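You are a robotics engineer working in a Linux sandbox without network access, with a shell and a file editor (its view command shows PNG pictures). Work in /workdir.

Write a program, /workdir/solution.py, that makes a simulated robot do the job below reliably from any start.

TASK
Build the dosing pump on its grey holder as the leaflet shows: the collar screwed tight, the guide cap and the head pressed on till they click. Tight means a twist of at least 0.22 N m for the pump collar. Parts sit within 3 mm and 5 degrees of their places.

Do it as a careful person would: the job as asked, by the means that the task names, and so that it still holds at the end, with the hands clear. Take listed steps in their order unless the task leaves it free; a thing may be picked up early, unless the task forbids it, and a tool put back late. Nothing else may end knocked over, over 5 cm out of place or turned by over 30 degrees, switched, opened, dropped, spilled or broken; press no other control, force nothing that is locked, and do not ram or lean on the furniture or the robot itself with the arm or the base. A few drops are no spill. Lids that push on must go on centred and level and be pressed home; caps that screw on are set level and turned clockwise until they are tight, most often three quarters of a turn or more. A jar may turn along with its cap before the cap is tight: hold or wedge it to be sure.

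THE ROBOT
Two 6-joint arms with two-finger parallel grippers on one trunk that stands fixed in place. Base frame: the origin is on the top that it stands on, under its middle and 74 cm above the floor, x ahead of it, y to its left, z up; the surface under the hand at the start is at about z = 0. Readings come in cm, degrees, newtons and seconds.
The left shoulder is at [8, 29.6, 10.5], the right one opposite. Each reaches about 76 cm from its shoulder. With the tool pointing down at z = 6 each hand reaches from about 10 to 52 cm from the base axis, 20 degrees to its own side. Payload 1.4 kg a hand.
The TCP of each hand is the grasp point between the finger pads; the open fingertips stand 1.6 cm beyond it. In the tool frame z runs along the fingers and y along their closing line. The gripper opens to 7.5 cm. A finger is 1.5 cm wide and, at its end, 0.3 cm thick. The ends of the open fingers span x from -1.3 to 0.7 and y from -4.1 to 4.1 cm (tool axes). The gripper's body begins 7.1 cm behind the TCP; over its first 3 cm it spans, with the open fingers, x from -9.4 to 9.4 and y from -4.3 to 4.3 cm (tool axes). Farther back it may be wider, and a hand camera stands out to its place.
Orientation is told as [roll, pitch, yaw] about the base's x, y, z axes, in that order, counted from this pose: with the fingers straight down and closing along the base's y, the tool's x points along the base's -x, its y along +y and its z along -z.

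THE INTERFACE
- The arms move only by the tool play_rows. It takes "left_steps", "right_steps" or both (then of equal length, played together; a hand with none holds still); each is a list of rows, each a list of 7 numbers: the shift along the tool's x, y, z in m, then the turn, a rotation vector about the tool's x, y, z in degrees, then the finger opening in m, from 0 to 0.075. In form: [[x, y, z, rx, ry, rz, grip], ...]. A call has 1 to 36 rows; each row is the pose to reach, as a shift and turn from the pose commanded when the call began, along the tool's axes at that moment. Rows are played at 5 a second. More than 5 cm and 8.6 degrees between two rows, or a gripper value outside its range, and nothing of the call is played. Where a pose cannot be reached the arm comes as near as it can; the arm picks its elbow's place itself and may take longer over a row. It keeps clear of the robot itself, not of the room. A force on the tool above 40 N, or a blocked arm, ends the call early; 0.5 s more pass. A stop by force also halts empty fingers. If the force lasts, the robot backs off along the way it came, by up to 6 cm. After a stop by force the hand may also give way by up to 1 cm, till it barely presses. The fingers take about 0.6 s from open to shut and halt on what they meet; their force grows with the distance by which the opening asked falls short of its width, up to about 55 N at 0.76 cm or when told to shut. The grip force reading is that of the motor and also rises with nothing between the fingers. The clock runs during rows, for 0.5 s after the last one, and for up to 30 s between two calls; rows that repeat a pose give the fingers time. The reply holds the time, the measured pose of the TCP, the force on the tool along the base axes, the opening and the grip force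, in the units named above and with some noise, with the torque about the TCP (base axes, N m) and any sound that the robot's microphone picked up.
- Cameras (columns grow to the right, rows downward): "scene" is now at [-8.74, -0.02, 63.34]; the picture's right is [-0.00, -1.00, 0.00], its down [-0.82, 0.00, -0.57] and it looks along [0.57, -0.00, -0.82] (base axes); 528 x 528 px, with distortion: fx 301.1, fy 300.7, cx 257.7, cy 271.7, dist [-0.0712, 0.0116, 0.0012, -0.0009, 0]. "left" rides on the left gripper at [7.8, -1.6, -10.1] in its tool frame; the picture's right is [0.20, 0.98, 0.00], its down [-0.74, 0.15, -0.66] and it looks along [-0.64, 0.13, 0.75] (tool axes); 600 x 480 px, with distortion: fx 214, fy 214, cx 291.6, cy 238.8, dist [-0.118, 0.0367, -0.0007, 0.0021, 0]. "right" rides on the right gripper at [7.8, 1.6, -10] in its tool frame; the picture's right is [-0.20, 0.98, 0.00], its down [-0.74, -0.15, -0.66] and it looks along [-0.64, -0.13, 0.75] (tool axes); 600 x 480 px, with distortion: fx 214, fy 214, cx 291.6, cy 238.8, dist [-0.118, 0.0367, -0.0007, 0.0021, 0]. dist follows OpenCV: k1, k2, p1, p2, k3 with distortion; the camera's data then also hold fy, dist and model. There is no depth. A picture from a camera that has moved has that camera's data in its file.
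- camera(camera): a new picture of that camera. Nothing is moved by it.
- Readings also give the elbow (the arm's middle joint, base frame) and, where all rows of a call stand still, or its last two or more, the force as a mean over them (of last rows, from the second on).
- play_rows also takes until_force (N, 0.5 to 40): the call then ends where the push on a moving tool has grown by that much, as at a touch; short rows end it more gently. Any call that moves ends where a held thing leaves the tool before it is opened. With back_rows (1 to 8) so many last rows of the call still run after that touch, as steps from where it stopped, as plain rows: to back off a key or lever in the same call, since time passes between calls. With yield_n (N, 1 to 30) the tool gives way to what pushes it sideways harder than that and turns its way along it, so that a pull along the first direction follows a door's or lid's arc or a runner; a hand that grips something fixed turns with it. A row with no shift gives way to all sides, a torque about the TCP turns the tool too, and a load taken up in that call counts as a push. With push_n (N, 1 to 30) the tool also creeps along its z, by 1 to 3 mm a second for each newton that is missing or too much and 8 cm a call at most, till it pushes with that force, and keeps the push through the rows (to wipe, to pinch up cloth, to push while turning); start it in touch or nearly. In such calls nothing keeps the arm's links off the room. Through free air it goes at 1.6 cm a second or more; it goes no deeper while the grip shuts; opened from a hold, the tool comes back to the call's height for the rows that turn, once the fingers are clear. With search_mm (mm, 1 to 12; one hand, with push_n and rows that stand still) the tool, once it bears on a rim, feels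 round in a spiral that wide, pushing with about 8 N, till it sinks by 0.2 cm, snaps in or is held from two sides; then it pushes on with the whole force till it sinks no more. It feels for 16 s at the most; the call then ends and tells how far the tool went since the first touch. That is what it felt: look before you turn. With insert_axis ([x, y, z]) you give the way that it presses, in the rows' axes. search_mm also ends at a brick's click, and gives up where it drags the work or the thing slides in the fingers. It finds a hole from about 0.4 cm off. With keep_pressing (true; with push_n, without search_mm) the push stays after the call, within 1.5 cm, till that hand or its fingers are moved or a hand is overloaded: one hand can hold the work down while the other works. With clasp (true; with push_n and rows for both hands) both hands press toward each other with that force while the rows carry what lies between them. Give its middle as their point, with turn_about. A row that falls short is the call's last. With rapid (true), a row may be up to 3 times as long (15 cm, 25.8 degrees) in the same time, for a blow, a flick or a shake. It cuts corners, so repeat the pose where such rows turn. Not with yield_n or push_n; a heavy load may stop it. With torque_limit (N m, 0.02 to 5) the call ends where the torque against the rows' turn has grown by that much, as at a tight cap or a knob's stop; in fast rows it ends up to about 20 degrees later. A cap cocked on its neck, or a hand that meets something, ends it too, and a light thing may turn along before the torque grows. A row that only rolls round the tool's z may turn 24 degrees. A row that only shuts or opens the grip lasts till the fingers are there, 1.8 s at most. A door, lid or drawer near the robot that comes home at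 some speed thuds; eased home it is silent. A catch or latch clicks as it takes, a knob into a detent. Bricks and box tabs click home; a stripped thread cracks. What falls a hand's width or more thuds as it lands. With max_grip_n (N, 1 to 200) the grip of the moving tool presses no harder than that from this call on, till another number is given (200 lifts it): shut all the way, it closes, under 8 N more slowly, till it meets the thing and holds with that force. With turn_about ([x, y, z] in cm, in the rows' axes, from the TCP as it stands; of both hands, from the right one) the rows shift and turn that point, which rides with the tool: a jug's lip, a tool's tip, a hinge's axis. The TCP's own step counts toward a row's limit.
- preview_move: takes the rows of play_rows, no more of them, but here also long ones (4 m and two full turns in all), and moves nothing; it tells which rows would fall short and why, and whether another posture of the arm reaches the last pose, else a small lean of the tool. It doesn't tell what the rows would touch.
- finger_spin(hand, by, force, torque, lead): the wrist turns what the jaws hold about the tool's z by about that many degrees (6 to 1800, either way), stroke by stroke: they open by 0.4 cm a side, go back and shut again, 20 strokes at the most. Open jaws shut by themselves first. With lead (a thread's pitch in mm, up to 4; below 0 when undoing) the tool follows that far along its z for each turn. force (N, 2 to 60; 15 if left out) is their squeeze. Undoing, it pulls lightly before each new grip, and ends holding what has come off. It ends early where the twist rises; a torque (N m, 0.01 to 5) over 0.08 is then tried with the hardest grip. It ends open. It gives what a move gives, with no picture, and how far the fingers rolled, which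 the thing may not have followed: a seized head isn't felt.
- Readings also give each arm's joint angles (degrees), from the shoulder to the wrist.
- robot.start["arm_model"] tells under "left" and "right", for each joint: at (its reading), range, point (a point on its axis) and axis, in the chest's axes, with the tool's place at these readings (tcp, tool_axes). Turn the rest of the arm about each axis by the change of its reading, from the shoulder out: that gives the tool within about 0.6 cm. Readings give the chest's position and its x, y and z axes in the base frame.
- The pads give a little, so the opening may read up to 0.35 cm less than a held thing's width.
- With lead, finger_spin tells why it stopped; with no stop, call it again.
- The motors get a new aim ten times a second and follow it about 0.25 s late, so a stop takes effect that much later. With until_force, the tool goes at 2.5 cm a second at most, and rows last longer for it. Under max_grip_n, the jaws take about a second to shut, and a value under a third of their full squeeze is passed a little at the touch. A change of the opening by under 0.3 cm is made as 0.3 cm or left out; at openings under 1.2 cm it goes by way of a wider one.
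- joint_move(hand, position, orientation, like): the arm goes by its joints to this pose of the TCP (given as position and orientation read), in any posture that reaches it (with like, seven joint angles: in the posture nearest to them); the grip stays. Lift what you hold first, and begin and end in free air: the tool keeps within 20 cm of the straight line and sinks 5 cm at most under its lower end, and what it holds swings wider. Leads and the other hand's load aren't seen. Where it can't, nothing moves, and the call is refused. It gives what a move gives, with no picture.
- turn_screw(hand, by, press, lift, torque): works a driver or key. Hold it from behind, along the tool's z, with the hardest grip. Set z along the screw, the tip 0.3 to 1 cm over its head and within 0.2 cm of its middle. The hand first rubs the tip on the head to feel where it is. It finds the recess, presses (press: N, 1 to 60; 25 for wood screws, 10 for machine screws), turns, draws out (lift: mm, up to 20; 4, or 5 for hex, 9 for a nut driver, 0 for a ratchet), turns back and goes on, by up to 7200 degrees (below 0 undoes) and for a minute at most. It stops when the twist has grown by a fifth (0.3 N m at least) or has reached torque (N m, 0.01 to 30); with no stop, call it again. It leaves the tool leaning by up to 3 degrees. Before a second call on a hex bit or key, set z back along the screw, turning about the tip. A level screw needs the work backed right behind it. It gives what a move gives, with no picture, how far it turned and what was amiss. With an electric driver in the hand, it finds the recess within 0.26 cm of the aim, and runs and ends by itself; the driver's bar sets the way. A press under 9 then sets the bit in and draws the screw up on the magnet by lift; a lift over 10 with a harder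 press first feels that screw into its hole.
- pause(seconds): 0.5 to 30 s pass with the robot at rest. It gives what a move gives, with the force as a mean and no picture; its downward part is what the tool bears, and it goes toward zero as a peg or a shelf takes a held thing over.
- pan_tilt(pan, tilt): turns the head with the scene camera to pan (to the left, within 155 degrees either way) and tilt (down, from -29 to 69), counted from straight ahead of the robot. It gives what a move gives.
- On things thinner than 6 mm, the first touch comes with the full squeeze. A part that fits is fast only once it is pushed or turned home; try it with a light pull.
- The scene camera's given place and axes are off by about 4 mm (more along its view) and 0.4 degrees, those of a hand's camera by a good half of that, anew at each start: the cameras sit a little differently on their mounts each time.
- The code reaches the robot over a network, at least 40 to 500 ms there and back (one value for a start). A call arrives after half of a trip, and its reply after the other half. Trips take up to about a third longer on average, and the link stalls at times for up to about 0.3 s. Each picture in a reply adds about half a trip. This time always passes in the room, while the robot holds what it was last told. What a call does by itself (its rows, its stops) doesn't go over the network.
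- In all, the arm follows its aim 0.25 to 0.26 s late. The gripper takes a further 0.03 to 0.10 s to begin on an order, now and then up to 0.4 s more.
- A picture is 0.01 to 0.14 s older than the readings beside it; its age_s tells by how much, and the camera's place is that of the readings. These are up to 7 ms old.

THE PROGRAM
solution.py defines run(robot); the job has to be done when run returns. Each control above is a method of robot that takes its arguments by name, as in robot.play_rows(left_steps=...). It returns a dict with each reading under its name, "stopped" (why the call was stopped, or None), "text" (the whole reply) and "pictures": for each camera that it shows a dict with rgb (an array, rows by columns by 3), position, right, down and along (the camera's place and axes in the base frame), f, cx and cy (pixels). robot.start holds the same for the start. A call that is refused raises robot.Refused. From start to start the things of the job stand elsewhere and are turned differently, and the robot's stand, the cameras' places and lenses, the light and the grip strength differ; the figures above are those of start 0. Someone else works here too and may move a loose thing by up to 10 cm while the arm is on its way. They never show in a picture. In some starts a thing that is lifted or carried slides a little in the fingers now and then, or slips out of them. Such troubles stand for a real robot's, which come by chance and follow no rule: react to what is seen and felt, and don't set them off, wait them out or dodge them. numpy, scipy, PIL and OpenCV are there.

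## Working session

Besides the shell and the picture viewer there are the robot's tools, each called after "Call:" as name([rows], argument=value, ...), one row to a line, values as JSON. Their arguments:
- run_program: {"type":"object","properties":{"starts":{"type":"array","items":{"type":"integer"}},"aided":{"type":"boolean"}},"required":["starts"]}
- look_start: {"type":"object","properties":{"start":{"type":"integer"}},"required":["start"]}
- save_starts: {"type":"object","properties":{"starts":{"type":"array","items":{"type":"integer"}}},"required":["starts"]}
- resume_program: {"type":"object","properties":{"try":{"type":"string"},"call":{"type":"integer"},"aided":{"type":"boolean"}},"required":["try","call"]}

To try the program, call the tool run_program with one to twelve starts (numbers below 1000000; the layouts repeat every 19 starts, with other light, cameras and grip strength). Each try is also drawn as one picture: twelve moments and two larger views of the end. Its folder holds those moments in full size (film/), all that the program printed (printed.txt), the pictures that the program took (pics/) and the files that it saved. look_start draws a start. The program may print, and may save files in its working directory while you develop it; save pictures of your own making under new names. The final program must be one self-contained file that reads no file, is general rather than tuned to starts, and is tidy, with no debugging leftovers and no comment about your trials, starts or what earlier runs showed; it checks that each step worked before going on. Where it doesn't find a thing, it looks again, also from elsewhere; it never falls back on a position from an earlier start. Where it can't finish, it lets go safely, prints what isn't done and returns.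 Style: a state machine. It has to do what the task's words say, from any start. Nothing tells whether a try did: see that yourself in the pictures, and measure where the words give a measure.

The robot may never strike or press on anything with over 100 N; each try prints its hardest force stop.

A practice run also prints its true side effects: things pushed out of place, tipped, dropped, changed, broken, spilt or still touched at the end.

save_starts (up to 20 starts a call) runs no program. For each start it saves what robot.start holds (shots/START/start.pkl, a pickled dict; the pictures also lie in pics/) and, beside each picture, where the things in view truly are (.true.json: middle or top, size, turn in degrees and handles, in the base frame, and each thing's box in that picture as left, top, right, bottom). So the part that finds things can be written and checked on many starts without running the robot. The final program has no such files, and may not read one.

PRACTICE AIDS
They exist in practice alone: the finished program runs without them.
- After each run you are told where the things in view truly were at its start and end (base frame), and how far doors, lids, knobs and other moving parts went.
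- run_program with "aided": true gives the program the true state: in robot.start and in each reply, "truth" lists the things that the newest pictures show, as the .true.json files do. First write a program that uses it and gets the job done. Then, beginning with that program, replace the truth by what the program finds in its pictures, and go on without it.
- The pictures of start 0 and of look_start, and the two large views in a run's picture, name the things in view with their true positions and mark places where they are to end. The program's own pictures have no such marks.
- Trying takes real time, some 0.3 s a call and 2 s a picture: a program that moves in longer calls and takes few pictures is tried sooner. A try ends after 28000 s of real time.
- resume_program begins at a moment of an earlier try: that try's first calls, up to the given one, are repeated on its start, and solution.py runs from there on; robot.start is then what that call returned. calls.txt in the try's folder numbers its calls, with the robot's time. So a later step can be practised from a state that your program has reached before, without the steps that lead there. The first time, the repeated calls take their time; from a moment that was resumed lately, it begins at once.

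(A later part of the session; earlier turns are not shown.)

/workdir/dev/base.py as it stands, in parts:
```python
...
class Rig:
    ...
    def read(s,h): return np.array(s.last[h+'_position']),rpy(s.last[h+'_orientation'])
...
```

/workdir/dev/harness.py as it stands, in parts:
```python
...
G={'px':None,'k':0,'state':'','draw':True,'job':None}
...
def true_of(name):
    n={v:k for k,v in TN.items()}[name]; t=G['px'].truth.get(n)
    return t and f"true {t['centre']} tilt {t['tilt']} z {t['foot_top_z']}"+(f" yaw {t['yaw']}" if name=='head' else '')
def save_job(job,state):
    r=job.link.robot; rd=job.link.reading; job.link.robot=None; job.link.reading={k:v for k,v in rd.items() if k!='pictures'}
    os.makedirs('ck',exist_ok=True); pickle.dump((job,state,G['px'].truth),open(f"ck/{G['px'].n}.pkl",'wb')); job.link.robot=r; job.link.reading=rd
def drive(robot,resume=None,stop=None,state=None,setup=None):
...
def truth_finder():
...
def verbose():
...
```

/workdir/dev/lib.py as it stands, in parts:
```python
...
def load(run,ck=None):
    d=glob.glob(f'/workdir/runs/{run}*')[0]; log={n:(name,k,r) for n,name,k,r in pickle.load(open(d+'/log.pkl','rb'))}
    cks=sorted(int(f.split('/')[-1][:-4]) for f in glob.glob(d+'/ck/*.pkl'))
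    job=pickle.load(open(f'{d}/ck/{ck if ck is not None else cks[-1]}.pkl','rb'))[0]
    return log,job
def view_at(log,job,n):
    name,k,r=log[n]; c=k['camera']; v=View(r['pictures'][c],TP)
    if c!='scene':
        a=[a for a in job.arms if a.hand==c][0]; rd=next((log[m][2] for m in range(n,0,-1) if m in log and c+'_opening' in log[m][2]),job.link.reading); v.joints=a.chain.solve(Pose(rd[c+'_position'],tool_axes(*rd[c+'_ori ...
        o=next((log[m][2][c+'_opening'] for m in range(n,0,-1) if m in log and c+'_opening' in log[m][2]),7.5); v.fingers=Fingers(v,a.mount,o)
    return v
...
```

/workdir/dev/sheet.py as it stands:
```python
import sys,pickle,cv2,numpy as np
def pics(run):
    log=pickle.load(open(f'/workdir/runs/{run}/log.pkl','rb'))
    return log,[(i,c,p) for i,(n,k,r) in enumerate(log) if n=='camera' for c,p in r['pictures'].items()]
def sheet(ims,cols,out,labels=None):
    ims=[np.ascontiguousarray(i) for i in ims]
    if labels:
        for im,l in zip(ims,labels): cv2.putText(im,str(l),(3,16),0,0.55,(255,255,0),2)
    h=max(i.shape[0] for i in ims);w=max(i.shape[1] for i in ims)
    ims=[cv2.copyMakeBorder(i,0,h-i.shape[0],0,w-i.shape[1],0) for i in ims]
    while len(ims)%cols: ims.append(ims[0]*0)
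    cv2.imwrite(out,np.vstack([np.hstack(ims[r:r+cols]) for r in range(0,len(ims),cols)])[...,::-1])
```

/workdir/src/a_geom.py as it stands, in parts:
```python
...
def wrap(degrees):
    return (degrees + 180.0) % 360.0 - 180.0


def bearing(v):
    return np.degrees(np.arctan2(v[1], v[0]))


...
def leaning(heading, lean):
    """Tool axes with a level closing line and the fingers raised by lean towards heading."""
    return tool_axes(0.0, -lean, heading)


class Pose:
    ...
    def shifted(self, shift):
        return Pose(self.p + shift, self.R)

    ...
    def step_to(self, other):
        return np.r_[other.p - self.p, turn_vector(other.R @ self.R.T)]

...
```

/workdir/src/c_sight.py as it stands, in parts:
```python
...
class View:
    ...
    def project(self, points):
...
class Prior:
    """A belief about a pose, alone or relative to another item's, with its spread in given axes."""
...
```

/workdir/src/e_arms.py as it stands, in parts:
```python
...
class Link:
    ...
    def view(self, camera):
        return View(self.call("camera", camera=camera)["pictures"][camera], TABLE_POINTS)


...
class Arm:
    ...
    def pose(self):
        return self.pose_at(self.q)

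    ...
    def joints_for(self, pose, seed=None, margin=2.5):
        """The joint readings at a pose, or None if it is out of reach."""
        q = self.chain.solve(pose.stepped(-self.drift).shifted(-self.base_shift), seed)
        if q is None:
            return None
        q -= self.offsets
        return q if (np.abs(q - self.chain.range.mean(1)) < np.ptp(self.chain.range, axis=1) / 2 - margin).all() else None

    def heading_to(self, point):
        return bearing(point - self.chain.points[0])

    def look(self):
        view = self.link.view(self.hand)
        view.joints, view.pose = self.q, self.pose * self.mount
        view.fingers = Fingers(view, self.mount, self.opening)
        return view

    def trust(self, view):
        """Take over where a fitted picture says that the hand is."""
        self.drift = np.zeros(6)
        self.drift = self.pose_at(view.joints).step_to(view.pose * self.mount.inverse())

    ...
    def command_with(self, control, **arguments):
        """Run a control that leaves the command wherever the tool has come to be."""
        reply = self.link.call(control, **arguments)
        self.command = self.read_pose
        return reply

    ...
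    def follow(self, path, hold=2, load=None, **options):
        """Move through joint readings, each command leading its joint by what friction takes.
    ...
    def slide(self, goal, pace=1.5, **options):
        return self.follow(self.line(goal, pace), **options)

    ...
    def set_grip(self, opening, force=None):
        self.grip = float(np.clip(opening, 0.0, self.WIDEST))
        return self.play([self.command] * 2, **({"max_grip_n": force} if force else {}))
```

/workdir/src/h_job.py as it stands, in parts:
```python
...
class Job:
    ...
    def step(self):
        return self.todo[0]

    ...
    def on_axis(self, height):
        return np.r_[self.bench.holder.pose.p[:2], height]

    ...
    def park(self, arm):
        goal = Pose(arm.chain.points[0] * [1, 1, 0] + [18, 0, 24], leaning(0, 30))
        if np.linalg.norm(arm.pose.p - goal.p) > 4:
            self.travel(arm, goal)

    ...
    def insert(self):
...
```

View /workdir/view/a.png

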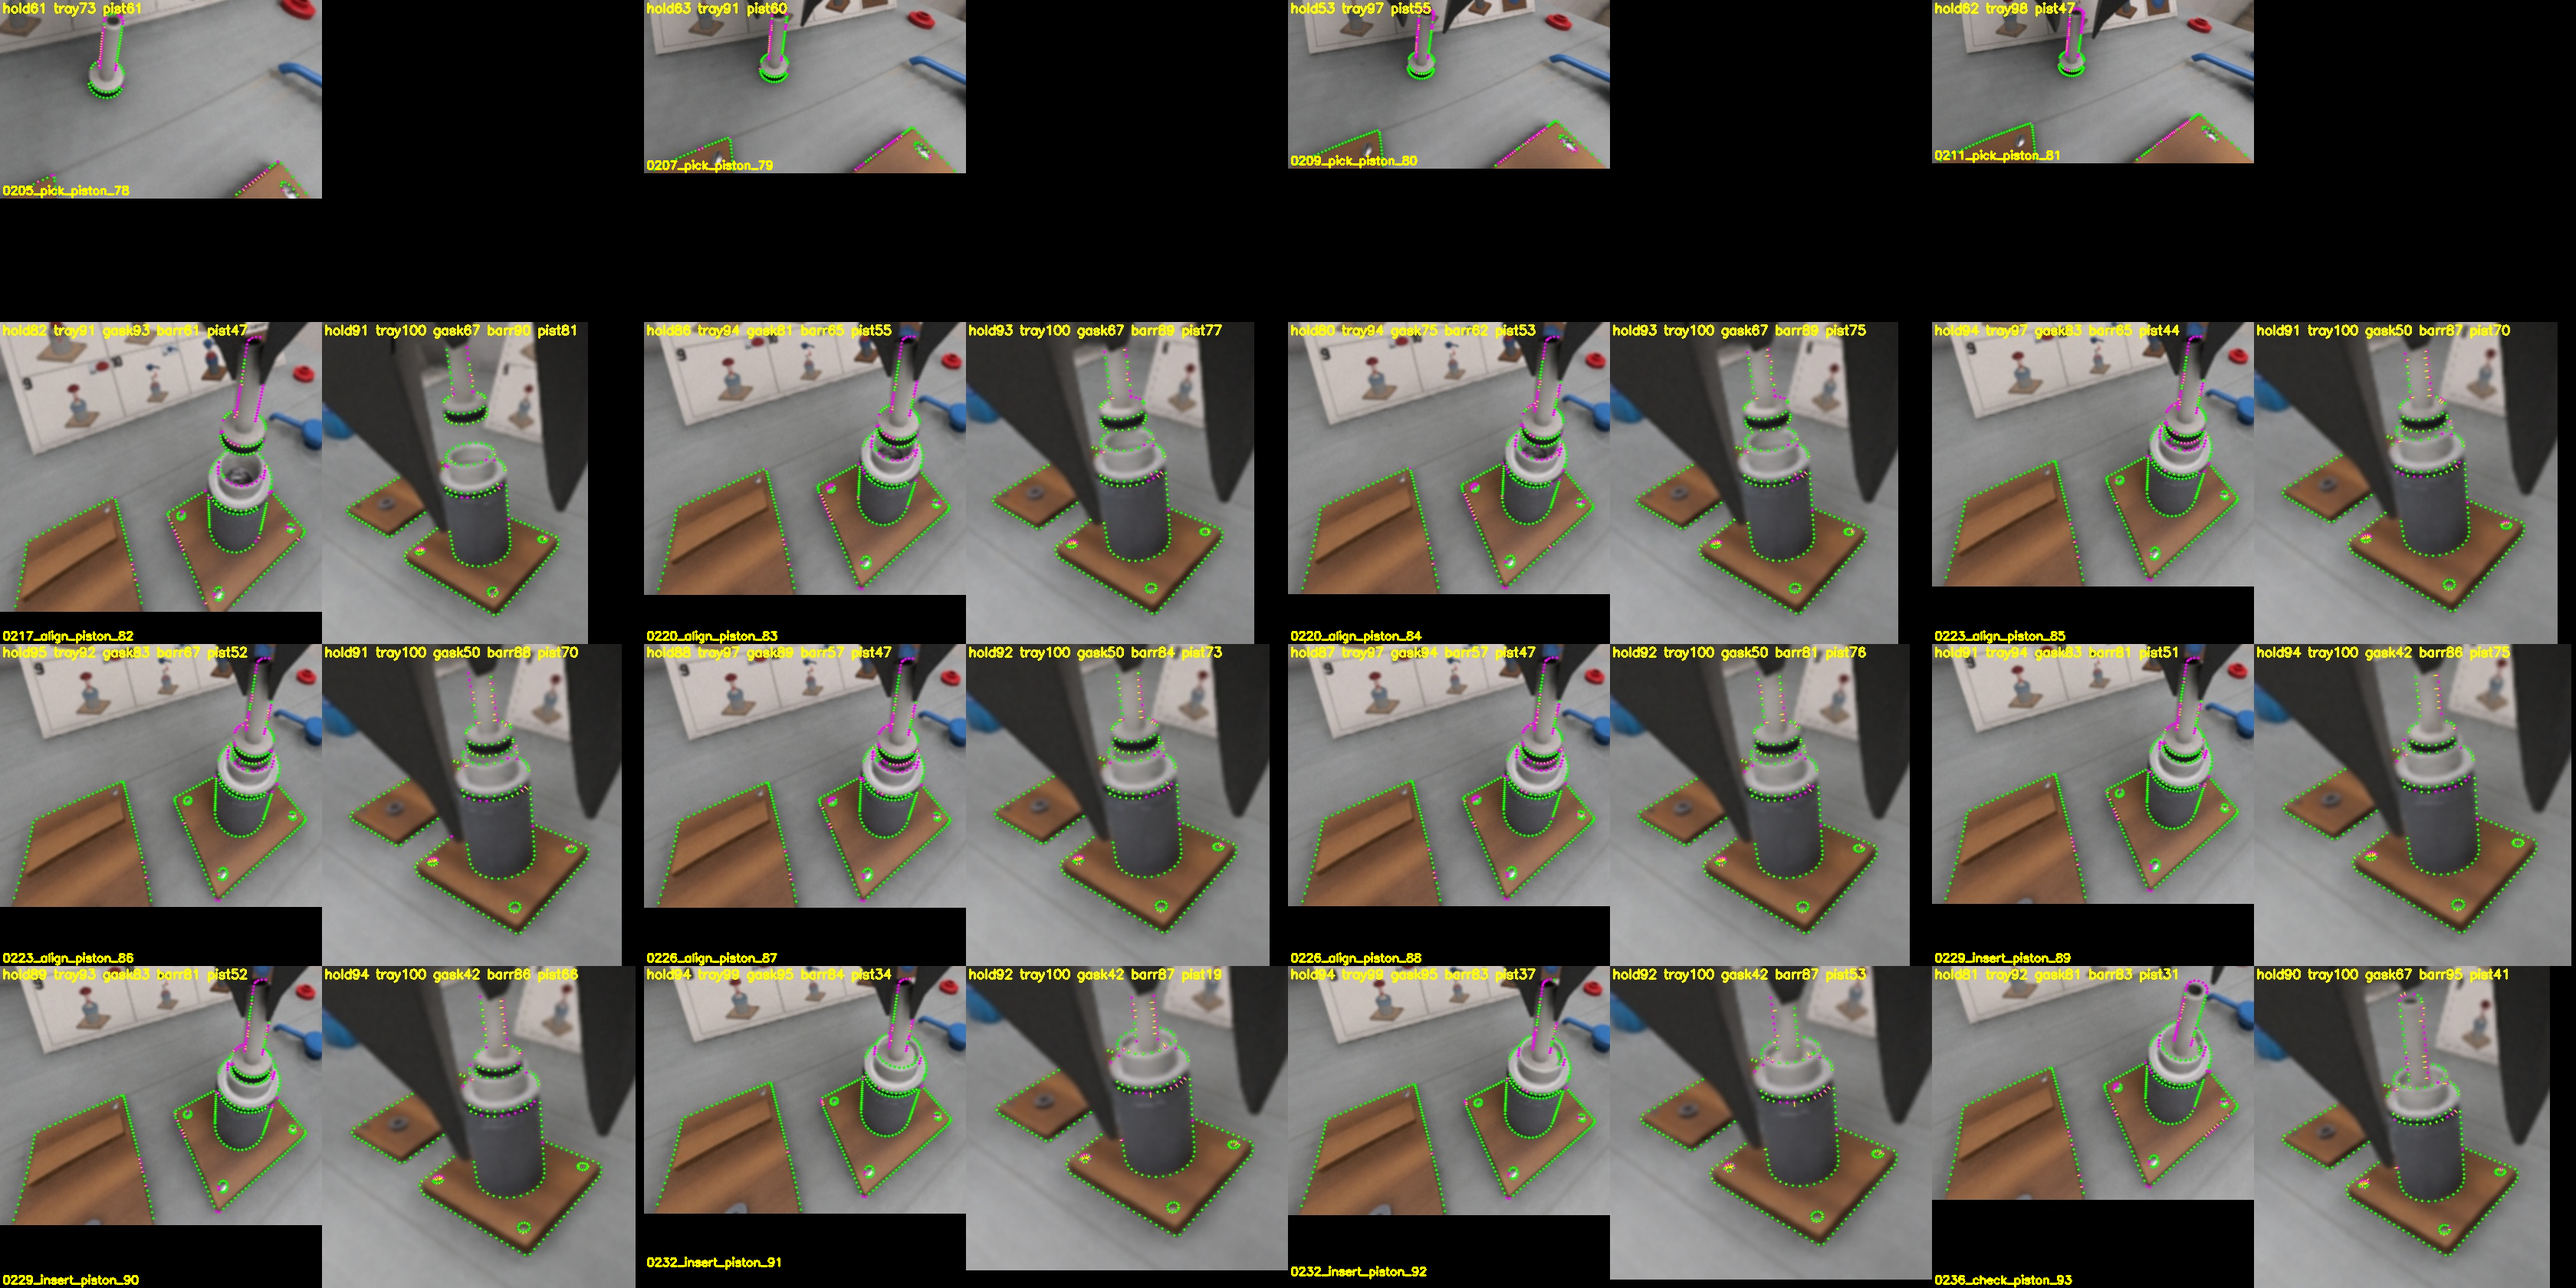

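```bash
cd /workdir/dev; cat > t8.py <<'E'
from lib import *
log,job=load('014',268)
for H in ((33,0),(28.5,-5),(33,-5)):
  for arm in job.arms:
    rad=arm.heading_to(np.r_[H,0])
    for lean in (0,6,12):
      for z in (9.6,10.2):
        ok=[s for s in range(-180,181,10) if arm.joints_for(Pose(np.r_[H,z],leaning(rad+s,lean)),margin=1.0) is not None]
        print(H,arm.hand,round(rad),'lean',lean,'z',z,ok[:1],ok[-1:],len(ok))
a=job.arms[1]; print(a.chain.range, a.chain.points, a.chain.axes, a.chain.end.p, a.chain.zero, a.q)
E
python t8.py; tail -3 ../runs/014_start4/calls.txt | cut -c1-300
```

```text
(33, 0) left -48 lean 0 z 9.6 [-120] [120] 25
(33, 0) left -48 lean 0 z 10.2 [-120] [120] 22
(33, 0) left -48 lean 6 z 9.6 [-110] [120] 24
(33, 0) left -48 lean 6 z 10.2 [-110] [120] 24
(33, 0) left -48 lean 12 z 9.6 [-110] [110] 23
(33, 0) left -48 lean 12 z 10.2 [-110] [110] 23
(33, 0) right 48 lean 0 z 9.6 [-120] [120] 25
(33, 0) right 48 lean 0 z 10.2 [-120] [120] 25
(33, 0) right 48 lean 6 z 9.6 [-120] [120] 25
(33, 0) right 48 lean 6 z 10.2 [-120] [120] 25
(33, 0) right 48 lean 12 z 9.6 [-110] [110] 23
(33, 0) right 48 lean 12 z 10.2 [-110] [110] 23
(28.5, -5) left -57 lean 0 z 9.6 [-120] [120] 18
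(28.5, -5) left -57 lean 0 z 10.2 [-120] [120] 15
(28.5, -5) left -57 lean 6 z 9.6 [-110] [120] 24
(28.5, -5) left -57 lean 6 z 10.2 [-110] [120] 24
(28.5, -5) left -57 lean 12 z 9.6 [-110] [110] 23
(28.5, -5) left -57 lean 12 z 10.2 [-110] [110] 23
(28.5, -5) right 48 lean 0 z 9.6 [-120] [120] 25
(28.5, -5) right 48 lean 0 z 10.2 [-120] [120] 25
(28.5, -5) right 48 lean 6 z 9.6 [-120] [120] 25
(28.5, -5) right 48 lean 6 z 10.2 [-120] [120] 25
(28.5, -5) right 48 lean 12 z 9.6 [-110] [110] 23
(28.5, -5) right 48 lean 12 z 10.2 [-110] [110] 23
(33, -5) left -52 lean 0 z 9.6 [-110] [120] 7
(33, -5) left -52 lean 0 z 10.2 [-110] [120] 7
(33, -5) left -52 lean 6 z 9.6 [-110] [120] 24
(33, -5) left -52 lean 6 z 10.2 [-90] [90] 18
(33, -5) left -52 lean 12 z 9.6 [-90] [90] 19
(33, -5) left -52 lean 12 z 10.2 [-80] [80] 17
(33, -5) right 43 lean 0 z 9.6 [-120] [120] 25
(33, -5) right 43 lean 0 z 10.2 [-120] [120] 25
(33, -5) right 43 lean 6 z 9.6 [-120] [120] 25
(33, -5) right 43 lean 6 z 10.2 [-120] [120] 25
(33, -5) right 43 lean 12 z 9.6 [-110] [110] 23
(33, -5) right 43 lean 12 z 10.2 [-110] [110] 23
[[-148.  173.]
 [ -88.  118.]
 [   2.  175.]
 [ -88.   88.]
 [   2.  178.]
 [-118.  118.]] [[  6.01 -29.99   6.42]
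 [  8.01 -29.97  10.51]
 [ 19.32 -29.85  34.37]
 [ 44.45 -29.6   36.49]
 [ 48.34 -29.57  29.06]
 [ 44.37 -29.56  25.56]] [[ 0.    0.    1.  ]
 [-0.01  1.    0.  ]
 [-0.01  1.    0.  ]
 [-0.01  1.    0.  ]
 [-1.   -0.01  0.01]
 [-0.01  0.01 -1.  ]] [ 39.86 -29.4   12.5 ] [ 0.57 25.37 73.56 81.51 89.32  0.77] [46.55 17.21 90.12 50.28 86.94 -0.13]
266 414.8 s play_rows
267 415.1 s camera
268 415.4 s camera
```

```bash
cd /workdir; cat > solution.py <<'E'
import sys
sys.path.insert(0,'/workdir/dev')
from harness import *
def screw(self):
    arm=self.arm; body=self.held
    arm.set_grip(7.5)
    self.held=None; self.bench.built.append(body)
    self.park(self.watcher)
    heading=arm.heading_to(body.pose.p)
    g=self.grasp._replace(lean=0,heading=heading)
    goal=g.pose(self.step._replace(tip=0.7),self.on_axis(body.pose.p[2]))
    arm.slide(goal.shifted(UP*.5),0.8)
    for i in range(2):
        v=arm.look(); sup=lib.fit([v],self.bench.fixed+[v.fingers],[Prior(v,v.pose,.3,.5)],(5,3,2,2)); arm.trust(v)
        print([ (b.name,sup[v,b]) for b in self.bench.fixed], arm.pose.step_to(goal))
        arm.slide(goal,.5)
    print(true_of('collar'))
    for i in range(3):
        r=arm.command_with('finger_spin',hand=arm.hand,by=240,torque=0.3,lead=3)
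        print(r['time_s'],arm.pose.p,arm.q,r['right_ft_torque'],r['right_force'],arm.opening)
        self.link.view('scene'); print(true_of('collar'), G['px'].truth['pump collar'])
        if r['stopped']: break
lib.Job.screw=screw
def run(robot):
    truth_finder(); verbose()
    drive(robot,resume=('014',268))
E
```

```text
(no output)
```

Call:
resume_program(try="014_start4", call=268, aided=true)

```text
start 4: the program ran to its end; ended at 421 s after 2 calls; force stops 0; side effects: none; picture: runs/015_start4/film.png
truly, at the start (base frame, cm): gasket middle [38.7, 12.5, 1.9], turned -90.0 degrees; pump barrel middle [21.9, 5.8, 4.2], turned -36.0 degrees; valve ball middle [42.7, 17.9, 0.8], turned 176.0 degrees; ball cage middle [49.9, 21.1, 0.9], turned 158.0 degrees; pump spring middle [23.1, -0.9, 1.5], turned 117.0 degrees; piston middle [47.1, 3.7, 3.8], turned 70.0 degrees; pump collar middle [36.8, -25.5, 1.1], turned 90.0 degrees; guide cap middle [47.3, -26.0, 1.0], turned 104.0 degrees; pump head middle [37.9, -13.9, 1.5], turned 24.0 degrees; blue dish soap bottle middle [41.0, 35.0, 6.9], turned -83.0 degrees; green screw cap middle [30.5, 36.0, 1.8], turned -90.0 degrees; blue nozzle middle [27.5, 42.0, 0.9], turned -90.0 degrees; yellow nozzle middle [28.5, 48.0, 0.9], turned -90.0 degrees; leaflet middle [62.0, -5.0, 13.3], turned -91.0 degrees; green dust cover middle [27.5, 55.0, 1.3], turned -90.0 degrees; leaflet middle [61.9, 59.0, 13.3], turned -90.0 degrees
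truly, at the end (base frame, cm): pump barrel middle [33.0, -0.1, 6.0], turned -28.0 degrees; piston middle [33.0, -0.1, 11.6], turned 55.0 degrees; pump collar middle [33.0, 0.0, 8.8], turned 129.0 degrees; guide cap middle [47.3, -26.0, 1.0], turned 104.0 degrees; pump head middle [37.9, -13.9, 1.5], turned 24.0 degrees; green screw cap middle [30.5, 36.0, 1.8], turned -90.0 degrees; blue dish soap bottle middle [41.0, 35.0, 6.9], turned -83.0 degrees; blue nozzle middle [27.5, 42.0, 0.9], turned -90.0 degrees; leaflet middle [62.0, -5.0, 13.3], turned -91.0 degrees; yellow nozzle middle [28.5, 48.0, 0.9], turned -90.0 degrees; green dust cover middle [27.5, 55.0, 1.3], turned -90.0 degrees
== 268 t=414.8 cpu=1 screw_collar
  grip (7.5,) 7.46 0.0
Traceback (most recent call last):
  File "/workdir/dev/harness.py", line 53, in drive
    nxt=job.advance(getattr(job,name)) if hasattr(job,'advance') else getattr(job,name)()
                                                                      ~~~~~~~~~~~~~~~~~^^
  File "solution.py", line 12, in screw
    arm.slide(goal.shifted(UP*.5),0.8)
    ~~~~~~~~~^^^^^^^^^^^^^^^^^^^^^^^^^
  File "/workdir/dev/harness.py", line 32, in g
    r=f(self,*a,**k); after(self,r,*a,**k); return r
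  File "/workdir/src/e_arms.py", line 215, in slide
    return self.follow(self.line(goal, pace), **options)
                       ~~~~~~~~~^^^^^^^^^^^^
  File "/workdir/src/e_arms.py", line 210, in line
    raise Setback(f"the {self.hand} hand cannot reach {np.round(goal.p)}")
lib.Setback: the right hand cannot reach [33. -0. 11.]
```

```bash
cd /workdir; cat > solution.py <<'E'
import sys
sys.path.insert(0,'/workdir/dev')
from harness import *
def screw(self):
    arm=self.arm; body=self.held
    self.held=None; self.bench.built.append(body)
    arm.set_grip(7.0)
    self.park(self.watcher)
    rad=arm.heading_to(body.pose.p); z=body.pose.p[2]
    def pose(s): return self.grasp._replace(lean=14,heading=rad+s).pose(self.step._replace(tip=0.7),self.on_axis(z))
    def arc(a,b,per,**k):
        q=arm.q; path=[]
        for s in np.linspace(a,b,int(abs(b-a)/per)+2)[1:]:
            q=arm.joints_for(pose(s),q,margin=1); path.append(q)
        return arm.follow(path,**k)
    arm.slide(pose(0)); s=0
    for stroke in range(4):
        arc(s,70,7)
        v=arm.look(); sup=lib.fit([v],self.bench.fixed+[v.fingers],[Prior(v,v.pose,.3,.5),Prior(body,body.pose,(.1,.1,.5),(2,2,1))],(5,3,2,2)); arm.trust(v)
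        z=body.pose.p[2]
        print([ (b.name,round(sup[v,b][0],2)) for b in self.bench.fixed], arm.pose.step_to(pose(70)),body.pose.p-self.on_axis(0),body.pose.tilt)
        arm.slide(pose(70),.5)
        arm.set_grip(0,12); s=70
        while s>-70:
            r=arc(s,s-20,4,torque_limit=0.3); s=wrap(bearing(-arm.pose.R[:,0])-rad)
            self.link.view('scene'); t=G['px'].truth['pump collar']
            print(r['time_s'],round(s,1),arm.pose.p-pose(s).p,r['right_ft_torque'],r['right_force'],arm.opening,t['centre'],t['yaw'],t['tilt'],t['foot_top_z'])
            if r['stopped']: print(t); arm.set_grip(7.0); return
        arm.set_grip(7.0)
lib.Job.screw=screw
def run(robot):
    truth_finder(); verbose()
    drive(robot,resume=('014',268))
E
```

```text
(no output)
```

Call:
resume_program(try="014_start4", call=268, aided=true)

```text
start 4: the program ran to its end; ended at 556 s after 87 calls; force stops 0; side effects: none; picture: runs/016_start4/film.png
truly, at the start (base frame, cm): gasket middle [38.7, 12.5, 1.9], turned -90.0 degrees; pump barrel middle [21.9, 5.8, 4.2], turned -36.0 degrees; valve ball middle [42.7, 17.9, 0.8], turned 176.0 degrees; ball cage middle [49.9, 21.1, 0.9], turned 158.0 degrees; pump spring middle [23.1, -0.9, 1.5], turned 117.0 degrees; piston middle [47.1, 3.7, 3.8], turned 70.0 degrees; pump collar middle [36.8, -25.5, 1.1], turned 90.0 degrees; guide cap middle [47.3, -26.0, 1.0], turned 104.0 degrees; pump head middle [37.9, -13.9, 1.5], turned 24.0 degrees; blue dish soap bottle middle [41.0, 35.0, 6.9], turned -83.0 degrees; green screw cap middle [30.5, 36.0, 1.8], turned -90.0 degrees; blue nozzle middle [27.5, 42.0, 0.9], turned -90.0 degrees; yellow nozzle middle [28.5, 48.0, 0.9], turned -90.0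 degrees; leaflet middle [62.0, -5.0, 13.3], turned -91.0 degrees; green dust cover middle [27.5, 55.0, 1.3], turned -90.0 degrees; leaflet middle [61.9, 59.0, 13.3], turned -90.0 degrees
truly, at the end (base frame, cm): pump barrel middle [33.0, -0.1, 6.0], turned -28.0 degrees; piston middle [33.0, -0.1, 11.6], turned 55.0 degrees; pump collar middle [33.0, 0.0, 8.1], turned -140.0 degrees; guide cap middle [47.3, -26.0, 1.0], turned 104.0 degrees; pump head middle [37.9, -13.9, 1.5], turned 24.0 degrees; green screw cap middle [30.5, 36.0, 1.8], turned -90.0 degrees; blue dish soap bottle middle [41.0, 35.0, 6.9], turned -83.0 degrees; blue nozzle middle [27.5, 42.0, 0.9], turned -90.0 degrees; leaflet middle [62.0, -5.0, 13.3], turned -91.0 degrees; yellow nozzle middle [28.5, 48.0, 0.9], turned -90.0 degrees; green dust cover middle [27.5, 55.0, 1.3], turned -90.0 degrees
, -0.01, 0.08] [-4.3, -4.0, 0.1] 5.57 [33.0, 0.0, 8.4] 175.0 0 [7.3, 9.5]
  grip (7.0,) 6.97 0.0
[('holder', np.float64(0.93)), ('tray', np.float64(0.89)), ('gasket', 0.0), ('barrel', np.float64(0.28)), ('piston', np.float64(0.08)), ('collar', np.float64(0.89))] [-0.11  0.05 -0.12  0.   -0.    0.01] [-0.07  0.06  7.28] 0.6494162138388203
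     slide err [-0.01  0.12 -0.23]
  grip (0, 12) 5.58 15.7
500.5 50.5 [-0.15  0.02 -0.31] [0.13, -0.4, 0.12] [1.8, 2.8, 2.2] 5.58 [33.0, 0.0, 8.4] 155.0 0 [7.3, 9.4]
503.2 30.7 [-0.04 -0.11 -0.31] [-0.13, 0.07, 0.07] [4.3, 3.8, 1.2] 5.58 [33.0, 0.0, 8.4] 135.0 0 [7.3, 9.4]
505.9 10.8 [-0.11 -0.05 -0.34] [-0.04, 0.05, 0.08] [3.5, 4.4, 2.1] 5.58 [33.0, 0.0, 8.3] 116.0 0 [7.3, 9.4]
508.6 -8.8 [-0.14 -0.01 -0.33] [-0.03, -0.16, 0.08] [-0.4, 0.7, -6.2] 5.58 [33.0, 0.0, 8.3] 96.0 0 [7.3, 9.4]
511.3 -28.3 [-0.17  0.05 -0.43] [0.13, 0.07, 0.09] [-3.1, -3.2, 0.5] 5.58 [33.0, 0.0, 8.3] 76.0 0 [7.2, 9.3]
514.0 -47.6 [-0.23  0.13 -0.41] [0.12, 0.05, 0.07] [-2.2, -1.5, 0.1] 5.57 [33.0, 0.0, 8.3] 57.0 0 [7.2, 9.3]
516.7 -67.3 [-0.17  0.08 -0.45] [-0.25, 0.24, 0.11] [-3.5, -1.0, -0.3] 5.57 [33.0, 0.0, 8.2] 37.0 0 [7.2, 9.3]
519.9 -87.1 [-0.18  0.1  -0.46] [0.06, 0.14, 0.09] [-3.0, -3.3, 0.8] 5.57 [33.0, 0.0, 8.2] 17.0 0 [7.2, 9.3]
  grip (7.0,) 6.97 0.0
[('holder', np.float64(0.94)), ('tray', np.float64(0.88)), ('gasket', 0.0), ('barrel', np.float64(0.32)), ('piston', np.float64(0.01)), ('collar', np.float64(0.88))] [-0.08  0.06 -0.16 -0.01  0.    0.01] [-0.07  0.06  7.08] 0.56014508769386
     slide err [ 0.02  0.03 -0.04]
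  grip (0, 12) 5.57 16.0
534.8 50.4 [-0.1  -0.09 -0.02] [0.1, -0.21, 0.12] [1.6, 1.9, 0.5] 5.57 [33.0, 0.0, 8.2] -3.0 0 [7.2, 9.3]
537.5 30.9 [-0.11 -0.12 -0.03] [-0.04, 0.04, 0.08] [3.5, 3.5, 2.9] 5.57 [33.0, 0.0, 8.2] -22.0 0 [7.1, 9.2]
540.2 11.1 [-0.05 -0.2  -0.05] [-0.1, -0.24, 0.08] [1.1, 3.2, 0.4] 5.57 [33.0, 0.0, 8.2] -42.0 0 [7.1, 9.2]
542.9 -8.5 [-0.13 -0.15 -0.13] [-0.08, -0.24, 0.09] [-3.6, -2.6, -1.8] 5.57 [33.0, 0.0, 8.1] -61.0 0 [7.1, 9.2]
545.6 -28.0 [-0.14 -0.07 -0.13] [0.21, 0.13, 0.07] [-3.3, -4.3, -1.5] 5.57 [33.0, 0.0, 8.1] -81.0 0 [7.1, 9.2]
548.4 -47.7 [-0.19  0.05 -0.15] [0.18, 0.01, 0.07] [-4.2, -4.3, -3.0] 5.57 [33.0, 0.0, 8.1] -101.0 0 [7.0, 9.1]
551.1 -67.4 [-0.1   0.02 -0.18] [0.16, -0.01, 0.1] [-4.3, -2.3, -1.9] 5.57 [33.0, 0.0, 8.1] -120.0 0 [7.0, 9.1]
553.8 -87.0 [-0.22  0.17 -0.16] [0.28, -0.16, 0.05] [-2.7, -3.6, -2.6] 5.58 [33.0, 0.0, 8.1] -140.0 0 [7.0, 9.1]
  grip (7.0,) 6.98 0.1
```

```bash
cd /workdir; python - <<'E'
s=open('solution.py').read()
s=s.replace("range(4):","range(9):").replace("arc(s,70,7)","arc(s,85,7)").replace("pose(70)","pose(85)").replace("s=70","s=85")
s=s.replace("r=arc(s,s-20,4,torque_limit=0.3)","r=arc(s,s-10,3,torque_limit=0.3) if z<7.1 else arc(s,-85,6,torque_limit=0.3)")
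s=s.replace("if r['stopped']: print(t); arm.set_grip(7.0); return","if r['stopped']: print(t); save_job(self,'screw'); arm.set_grip(7.0); return")
s=s.replace("print([ (b.name,round(sup[v,b][0],2)) for b in self.bench.fixed], arm.pose.step_to(pose(85)),","print(")
open('solution.py','w').write(s)
E
```

```text
(no output)
```

Call:
resume_program(try="014_start4", call=268, aided=true)

```text
start 4: the program ran to its end; ended at 601 s after 111 calls; force stops 0; side effects: none; picture: runs/017_start4/film.png
truly, at the start (base frame, cm): gasket middle [38.7, 12.5, 1.9], turned -90.0 degrees; pump barrel middle [21.9, 5.8, 4.2], turned -36.0 degrees; valve ball middle [42.7, 17.9, 0.8], turned 176.0 degrees; ball cage middle [49.9, 21.1, 0.9], turned 158.0 degrees; pump spring middle [23.1, -0.9, 1.5], turned 117.0 degrees; piston middle [47.1, 3.7, 3.8], turned 70.0 degrees; pump collar middle [36.8, -25.5, 1.1], turned 90.0 degrees; guide cap middle [47.3, -26.0, 1.0], turned 104.0 degrees; pump head middle [37.9, -13.9, 1.5], turned 24.0 degrees; blue dish soap bottle middle [41.0, 35.0, 6.9], turned -83.0 degrees; green screw cap middle [30.5, 36.0, 1.8], turned -90.0 degrees; blue nozzle middle [27.5, 42.0, 0.9], turned -90.0 degrees; yellow nozzle middle [28.5, 48.0, 0.9], turned -90.0 degrees; leaflet middle [62.0, -5.0, 13.3], turned -91.0 degrees; green dust cover middle [27.5, 55.0, 1.3], turned -90.0 degrees; leaflet middle [61.9, 59.0, 13.3], turned -90.0 degrees
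truly, at the end (base frame, cm): pump barrel middle [33.0, -0.1, 6.0], turned -30.0 degrees; piston middle [33.0, -0.2, 11.6], turned 52.0 degrees; pump collar middle [33.0, 0.0, 7.9], turned 119.0 degrees; guide cap middle [47.3, -26.0, 1.0], turned 104.0 degrees; pump head middle [37.9, -13.9, 1.5], turned 24.0 degrees; green screw cap middle [30.5, 36.0, 1.8], turned -90.0 degrees; blue dish soap bottle middle [41.0, 35.0, 6.9], turned -83.0 degrees; blue nozzle middle [27.5, 42.0, 0.9], turned -90.0 degrees; leaflet middle [62.0, -5.0, 13.3], turned -91.0 degrees; yellow nozzle middle [28.5, 48.0, 0.9], turned -90.0 degrees; green dust cover middle [27.5, 55.0, 1.3], turned -90.0 degrees
0 0 [6.9, 9.0]
547.0 56.3 [ 0.01 -0.06 -0.12] [-0.06, 0.23, 0.06] [4.6, 4.0, 2.0] 5.6 [33.0, 0.0, 8.0] 158.0 0 [6.9, 9.0]
549.3 46.8 [ 0.04 -0.11 -0.13] [0.06, 0.02, 0.07] [3.9, 3.0, 1.3] 5.6 [33.0, 0.0, 8.0] 148.0 0 [6.9, 9.0]
551.7 37.6 [-0.04 -0.05 -0.14] [0.04, -0.21, 0.06] [2.6, 2.8, 1.1] 5.6 [33.0, 0.0, 8.0] 139.0 0 [6.9, 9.0]
554.1 28.2 [-0.03 -0.08 -0.14] [0.01, -0.15, 0.08] [3.1, 2.9, -0.3] 5.6 [33.0, 0.0, 8.0] 130.0 0 [6.9, 9.0]
556.8 20.4 [-0.09 -0.09 -0.15] [0.03, -0.14, 0.32] [3.0, 3.3, 1.4] 5.58 [33.0, 0.0, 7.9] 124.0 0 [6.9, 9.0]
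559.1 13.8 [ 0.11 -0.07 -0.14] [0.06, 0.1, 0.56] [2.5, 1.0, -0.4] 5.62 [33.0, 0.0, 7.9] 122.0 0 [6.9, 9.0]
561.5 6.2 [ 0.29  0.22 -0.15] [0.14, 0.16, 0.44] [3.8, 1.7, 0.1] 5.66 [33.0, 0.0, 7.9] 121.0 0 [6.9, 9.0]
563.8 -2.3 [ 0.06 -0.09 -0.08] [-0.04, -0.12, 0.27] [-0.4, 1.0, -4.3] 5.63 [33.0, 0.0, 7.9] 121.0 0 [6.9, 9.0]
566.1 -9.5 [-0.23 -0.26 -0.12] [0.04, -0.02, 0.43] [-1.6, -2.7, -3.6] 5.62 [33.0, 0.0, 7.9] 121.0 0 [6.9, 9.0]
568.5 -16.9 [-0.04 -0.   -0.16] [0.17, 0.06, 0.43] [-2.4, -4.9, -1.2] 5.66 [33.0, 0.0, 7.9] 120.0 0 [6.9, 9.0]
570.8 -25.3 [ 0.23  0.   -0.17] [0.16, 0.05, 0.28] [-3.7, -3.7, -1.1] 5.63 [33.0, 0.0, 7.9] 120.0 0 [6.9, 9.0]
573.1 -33.1 [ 0.01 -0.06 -0.17] [0.06, 0.0, 0.44] [-2.9, -3.7, 0.0] 5.63 [33.0, 0.0, 7.9] 120.0 0 [6.9, 9.0]
575.4 -40.2 [ 0.28  0.01 -0.15] [0.15, -0.01, 0.46] [-1.6, -4.3, -0.1] 5.66 [33.0, 0.0, 7.9] 120.0 0 [6.9, 9.0]
577.7 -48.7 [-0.14  0.01 -0.19] [0.07, 0.01, 0.28] [-3.9, -4.4, 0.2] 5.63 [33.0, 0.0, 7.9] 120.0 0 [6.9, 9.0]
580.0 -56.1 [-0.4   0.1  -0.17] [0.15, -0.04, 0.44] [-3.7, -3.9, 0.5] 5.63 [33.0, 0.0, 7.9] 120.0 0 [6.9, 9.0]
582.3 -63.4 [-0.09 -0.   -0.17] [0.11, 0.02, 0.44] [-3.8, -3.8, -0.6] 5.68 [33.0, 0.0, 7.9] 119.0 0 [6.9, 9.0]
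584.6 -72.1 [ 0.1  -0.06 -0.21] [0.0, -0.07, 0.23] [-3.2, -3.1, -0.8] 5.63 [33.0, 0.0, 7.9] 119.0 0 [6.9, 9.0]
  grip (7.0,) 7.02 0.0
[-0.05  0.06  6.78] 0.15393924286589025
     slide err [-0.11 -0.03 -0.03]
  grip (0, 12) 5.6 15.2
   [377 play_rows] stopped in row 4 (right hand): the torque grew by the amount asked; the commanded pose is now the measured one ['stopped in row 4 (right hand): the torque grew by the amount asked; the commanded pose is now the measured one']
598.7 81.2 [ 0.03 -0.03 -0.22] [-0.08, 0.23, 0.04] [0.4, -0.1, -0.8] 5.58 [33.0, 0.0, 7.9] 119.0 0 [6.9, 9.0]
{'name': 'pump collar', 'centre': [33.0, 0.0, 7.9], 'size': [5.7, 5.7, 2.1], 'yaw': 119.0, 'tilt': 0, 'foot_top_z': [6.9, 9.0]}
  grip (7.0,) 6.98 0.0
```

```bash
cd /workdir; cat runs/017_start4/printed.txt | cut -c1-330 | tail -70
```

```text
== 268 t=414.8 cpu=1 screw_collar
  grip (7.0,) 6.97 0.1
     slide err [ 0.05 -0.   -0.04]
[-0.1   0.07  7.6 ] 0.4328762590608094
     slide err [-0.01 -0.06  0.03]
  grip (0, 12) 5.66 10.7
438.2 -84.5 [-0.12  0.06 -0.08] [-0.11, 0.17, 0.05] [-3.1, -3.3, 0.1] 5.66 [33.0, 0.0, 8.6] -40.0 0 [7.5, 9.6]
  grip (7.0,) 6.96 0.0
[-0.09  0.06  7.4 ] 0.4664924496802667
     slide err [ 0.2   0.08 -0.17]
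  grip (0, 12) 5.64 8.7
457.9 -84.4 [-0.14  0.05 -0.35] [-0.04, 0.08, 0.07] [-3.2, -4.0, -2.6] 5.63 [33.0, 0.0, 8.4] 151.0 0 [7.3, 9.4]
  grip (7.0,) 7.03 0.1
[-0.09  0.06  7.21] 0.25553866329486674
     slide err [-0.    0.01 -0.16]
  grip (0, 12) 5.64 15.7
478.2 -84.6 [-0.16  0.05 -0.35] [0.37, -0.17, 0.08] [-3.5, -5.0, -0.9] 5.63 [33.0, 0.0, 8.2] -19.0 0 [7.1, 9.2]
  grip (7.0,) 7.03 0.1
[-0.07  0.06  7.04] 0.2695159405962556
     slide err [0.07 0.2  0.11]
  grip (0, 12) 5.63 15.0
493.1 75.6 [ 0.11 -0.08 -0.09] [0.19, -0.19, 0.07] [2.5, 2.6, 2.0] 5.63 [33.0, 0.0, 8.2] -28.0 0 [7.1, 9.2]
495.4 66.0 [-0.06  0.06 -0.09] [-0.03, -0.01, 0.09] [3.1, 2.5, 1.5] 5.63 [33.0, 0.0, 8.2] -38.0 0 [7.1, 9.2]
497.7 56.2 [ 0.07 -0.07 -0.12] [-0.11, 0.38, 0.11] [4.4, 3.7, 1.9] 5.63 [33.0, 0.0, 8.2] -48.0 0 [7.1, 9.2]
500.4 46.3 [ 0.05 -0.04 -0.12] [-0.05, 0.17, 0.07] [3.6, 3.5, 1.8] 5.63 [33.0, 0.0, 8.1] -57.0 0 [7.1, 9.2]
502.7 36.5 [-0.01 -0.   -0.13] [0.0, 0.11, 0.08] [4.9, 3.4, 2.5] 5.63 [33.0, 0.0, 8.1] -67.0 0 [7.1, 9.2]
505.1 26.7 [-0.02  0.   -0.15] [0.01, 0.32, 0.06] [4.3, 2.9, 2.7] 5.63 [33.0, 0.0, 8.1] -77.0 0 [7.1, 9.2]
507.4 17.2 [-0.04 -0.   -0.13] [-0.11, -0.25, 0.08] [1.6, 3.4, 0.2] 5.63 [33.0, 0.0, 8.1] -86.0 0 [7.1, 9.2]
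509.7 7.4 [-0.08  0.04 -0.14] [-0.02, -0.02, 0.07] [2.6, 2.5, 1.3] 5.63 [33.0, 0.0, 8.1] -96.0 0 [7.1, 9.2]
512.0 -2.5 [ 0.07 -0.05 -0.11] [-0.01, -0.08, 0.04] [-1.3, -0.2, -6.9] 5.63 [33.0, 0.0, 8.1] -106.0 0 [7.0, 9.1]
514.3 -12.2 [ 0.01  0.02 -0.14] [0.02, -0.02, 0.11] [-0.3, 0.0, -7.4] 5.63 [33.0, 0.0, 8.1] -115.0 0 [7.0, 9.1]
516.6 -22.0 [ 0.    0.03 -0.17] [0.06, -0.04, 0.07] [-0.8, -0.7, -5.7] 5.63 [33.0, 0.0, 8.1] -125.0 0 [7.0, 9.1]
519.0 -31.6 [-0.12  0.08 -0.24] [0.22, 0.06, 0.1] [-3.5, -4.4, 0.2] 5.63 [33.0, 0.0, 8.1] -135.0 0 [7.0, 9.1]
521.3 -41.4 [-0.02  0.01 -0.26] [0.33, 0.07, 0.05] [-2.7, -4.9, -0.5] 5.63 [33.0, 0.0, 8.0] -145.0 0 [7.0, 9.1]
523.6 -51.1 [-0.02  0.04 -0.25] [0.18, -0.03, 0.09] [-3.4, -3.6, -0.1] 5.63 [33.0, 0.0, 8.0] -154.0 0 [7.0, 9.1]
525.9 -60.7 [-0.07  0.11 -0.25] [0.24, 0.04, 0.07] [-3.1, -3.9, 0.7] 5.63 [33.0, 0.0, 8.0] -164.0 0 [7.0, 9.1]
528.2 -70.5 [-0.12  0.12 -0.26] [0.29, -0.06, 0.06] [-4.9, -4.8, -0.6] 5.63 [33.0, 0.0, 8.0] -174.0 0 [7.0, 9.1]
  grip (7.0,) 7.03 0.0
[-0.05  0.06  6.87] 0.22061384350079302
     slide err [ 0.1   0.15 -0.01]
  grip (0, 12) 5.62 14.5
542.4 75.6 [-0.01 -0.02 -0.05] [0.25, -0.14, 0.11] [3.6, 3.2, 1.6] 5.62 [33.0, 0.0, 8.0] 176.0 0 [7.0, 9.1]
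544.7 66.1 [-0.01 -0.03 -0.07] [0.24, -0.27, 0.06] [2.6, 1.8, 1.1] 5.6 [33.0, 0.0, 8.0] 167.0 0 [6.9, 9.0]
547.0 56.3 [ 0.01 -0.06 -0.12] [-0.06, 0.23, 0.06] [4.6, 4.0, 2.0] 5.6 [33.0, 0.0, 8.0] 158.0 0 [6.9, 9.0]
549.3 46.8 [ 0.04 -0.11 -0.13] [0.06, 0.02, 0.07] [3.9, 3.0, 1.3] 5.6 [33.0, 0.0, 8.0] 148.0 0 [6.9, 9.0]
551.7 37.6 [-0.04 -0.05 -0.14] [0.04, -0.21, 0.06] [2.6, 2.8, 1.1] 5.6 [33.0, 0.0, 8.0] 139.0 0 [6.9, 9.0]
554.1 28.2 [-0.03 -0.08 -0.14] [0.01, -0.15, 0.08] [3.1, 2.9, -0.3] 5.6 [33.0, 0.0, 8.0] 130.0 0 [6.9, 9.0]
556.8 20.4 [-0.09 -0.09 -0.15] [0.03, -0.14, 0.32] [3.0, 3.3, 1.4] 5.58 [33.0, 0.0, 7.9] 124.0 0 [6.9, 9.0]
559.1 13.8 [ 0.11 -0.07 -0.14] [0.06, 0.1, 0.56] [2.5, 1.0, -0.4] 5.62 [33.0, 0.0, 7.9] 122.0 0 [6.9, 9.0]
561.5 6.2 [ 0.29  0.22 -0.15] [0.14, 0.16, 0.44] [3.8, 1.7, 0.1] 5.66 [33.0, 0.0, 7.9] 121.0 0 [6.9, 9.0]
563.8 -2.3 [ 0.06 -0.09 -0.08] [-0.04, -0.12, 0.27] [-0.4, 1.0, -4.3] 5.63 [33.0, 0.0, 7.9] 121.0 0 [6.9, 9.0]
566.1 -9.5 [-0.23 -0.26 -0.12] [0.04, -0.02, 0.43] [-1.6, -2.7, -3.6] 5.62 [33.0, 0.0, 7.9] 121.0 0 [6.9, 9.0]
568.5 -16.9 [-0.04 -0.   -0.16] [0.17, 0.06, 0.43] [-2.4, -4.9, -1.2] 5.66 [33.0, 0.0, 7.9] 120.0 0 [6.9, 9.0]
570.8 -25.3 [ 0.23  0.   -0.17] [0.16, 0.05, 0.28] [-3.7, -3.7, -1.1] 5.63 [33.0, 0.0, 7.9] 120.0 0 [6.9, 9.0]
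573.1 -33.1 [ 0.01 -0.06 -0.17] [0.06, 0.0, 0.44] [-2.9, -3.7, 0.0] 5.63 [33.0, 0.0, 7.9] 120.0 0 [6.9, 9.0]
575.4 -40.2 [ 0.28  0.01 -0.15] [0.15, -0.01, 0.46] [-1.6, -4.3, -0.1] 5.66 [33.0, 0.0, 7.9] 120.0 0 [6.9, 9.0]
577.7 -48.7 [-0.14  0.01 -0.19] [0.07, 0.01, 0.28] [-3.9, -4.4, 0.2] 5.63 [33.0, 0.0, 7.9] 120.0 0 [6.9, 9.0]
580.0 -56.1 [-0.4   0.1  -0.17] [0.15, -0.04, 0.44] [-3.7, -3.9, 0.5] 5.63 [33.0, 0.0, 7.9] 120.0 0 [6.9, 9.0]
582.3 -63.4 [-0.09 -0.   -0.17] [0.11, 0.02, 0.44] [-3.8, -3.8, -0.6] 5.68 [33.0, 0.0, 7.9] 119.0 0 [6.9, 9.0]
584.6 -72.1 [ 0.1  -0.06 -0.21] [0.0, -0.07, 0.23] [-3.2, -3.1, -0.8] 5.63 [33.0, 0.0, 7.9] 119.0 0 [6.9, 9.0]
  grip (7.0,) 7.02 0.0
[-0.05  0.06  6.78] 0.15393924286589025
     slide err [-0.11 -0.03 -0.03]
  grip (0, 12) 5.6 15.2
   [377 play_rows] stopped in row 4 (right hand): the torque grew by the amount asked; the commanded pose is now the measured one ['stopped in row 4 (right hand): the torque grew by the amount asked; the commanded pose is now the measured one']
598.7 81.2 [ 0.03 -0.03 -0.22] [-0.08, 0.23, 0.04] [0.4, -0.1, -0.8] 5.58 [33.0, 0.0, 7.9] 119.0 0 [6.9, 9.0]
{'name': 'pump collar', 'centre': [33.0, 0.0, 7.9], 'size': [5.7, 5.7, 2.1], 'yaw': 119.0, 'tilt': 0, 'foot_top_z': [6.9, 9.0]}
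  grip (7.0,) 6.98 0.0
```

```bash
cd /workdir/dev; cat > t9.py <<'E'
from lib import *
log,job=load('014',268)
ims=[]
P=[b for b in job.bench.built if b.name=='piston'][0]
print(P.pose.p-job.on_axis(0),P.pose.tilt)
for n in (205,211,216,217,235,236,252,253):
    c=log[n][1]['camera']; v=view_at(log,job,n); im=log[n][2]['pictures'][c]['rgb']
    pt=np.array([46.95,3.3,4.5]) if n<212 else job.on_axis(16.5 if n<220 else 13)
    u,w=v.project(pt).astype(int); r=70 if n>212 else 70
    im=cv2.copyMakeBorder(im,100,100,100,100,0)[w+100-r:w+100+r,u+100-r:u+100+r][::-1,::-1]
    ims.append(cv2.resize(np.ascontiguousarray(im),(480,480),interpolation=cv2.INTER_CUBIC))
sheet(ims,4,'/workdir/view/a.png')
E
python t9.py
```

```text
[-0.13  0.11  8.07] 2.6418751172676567
```

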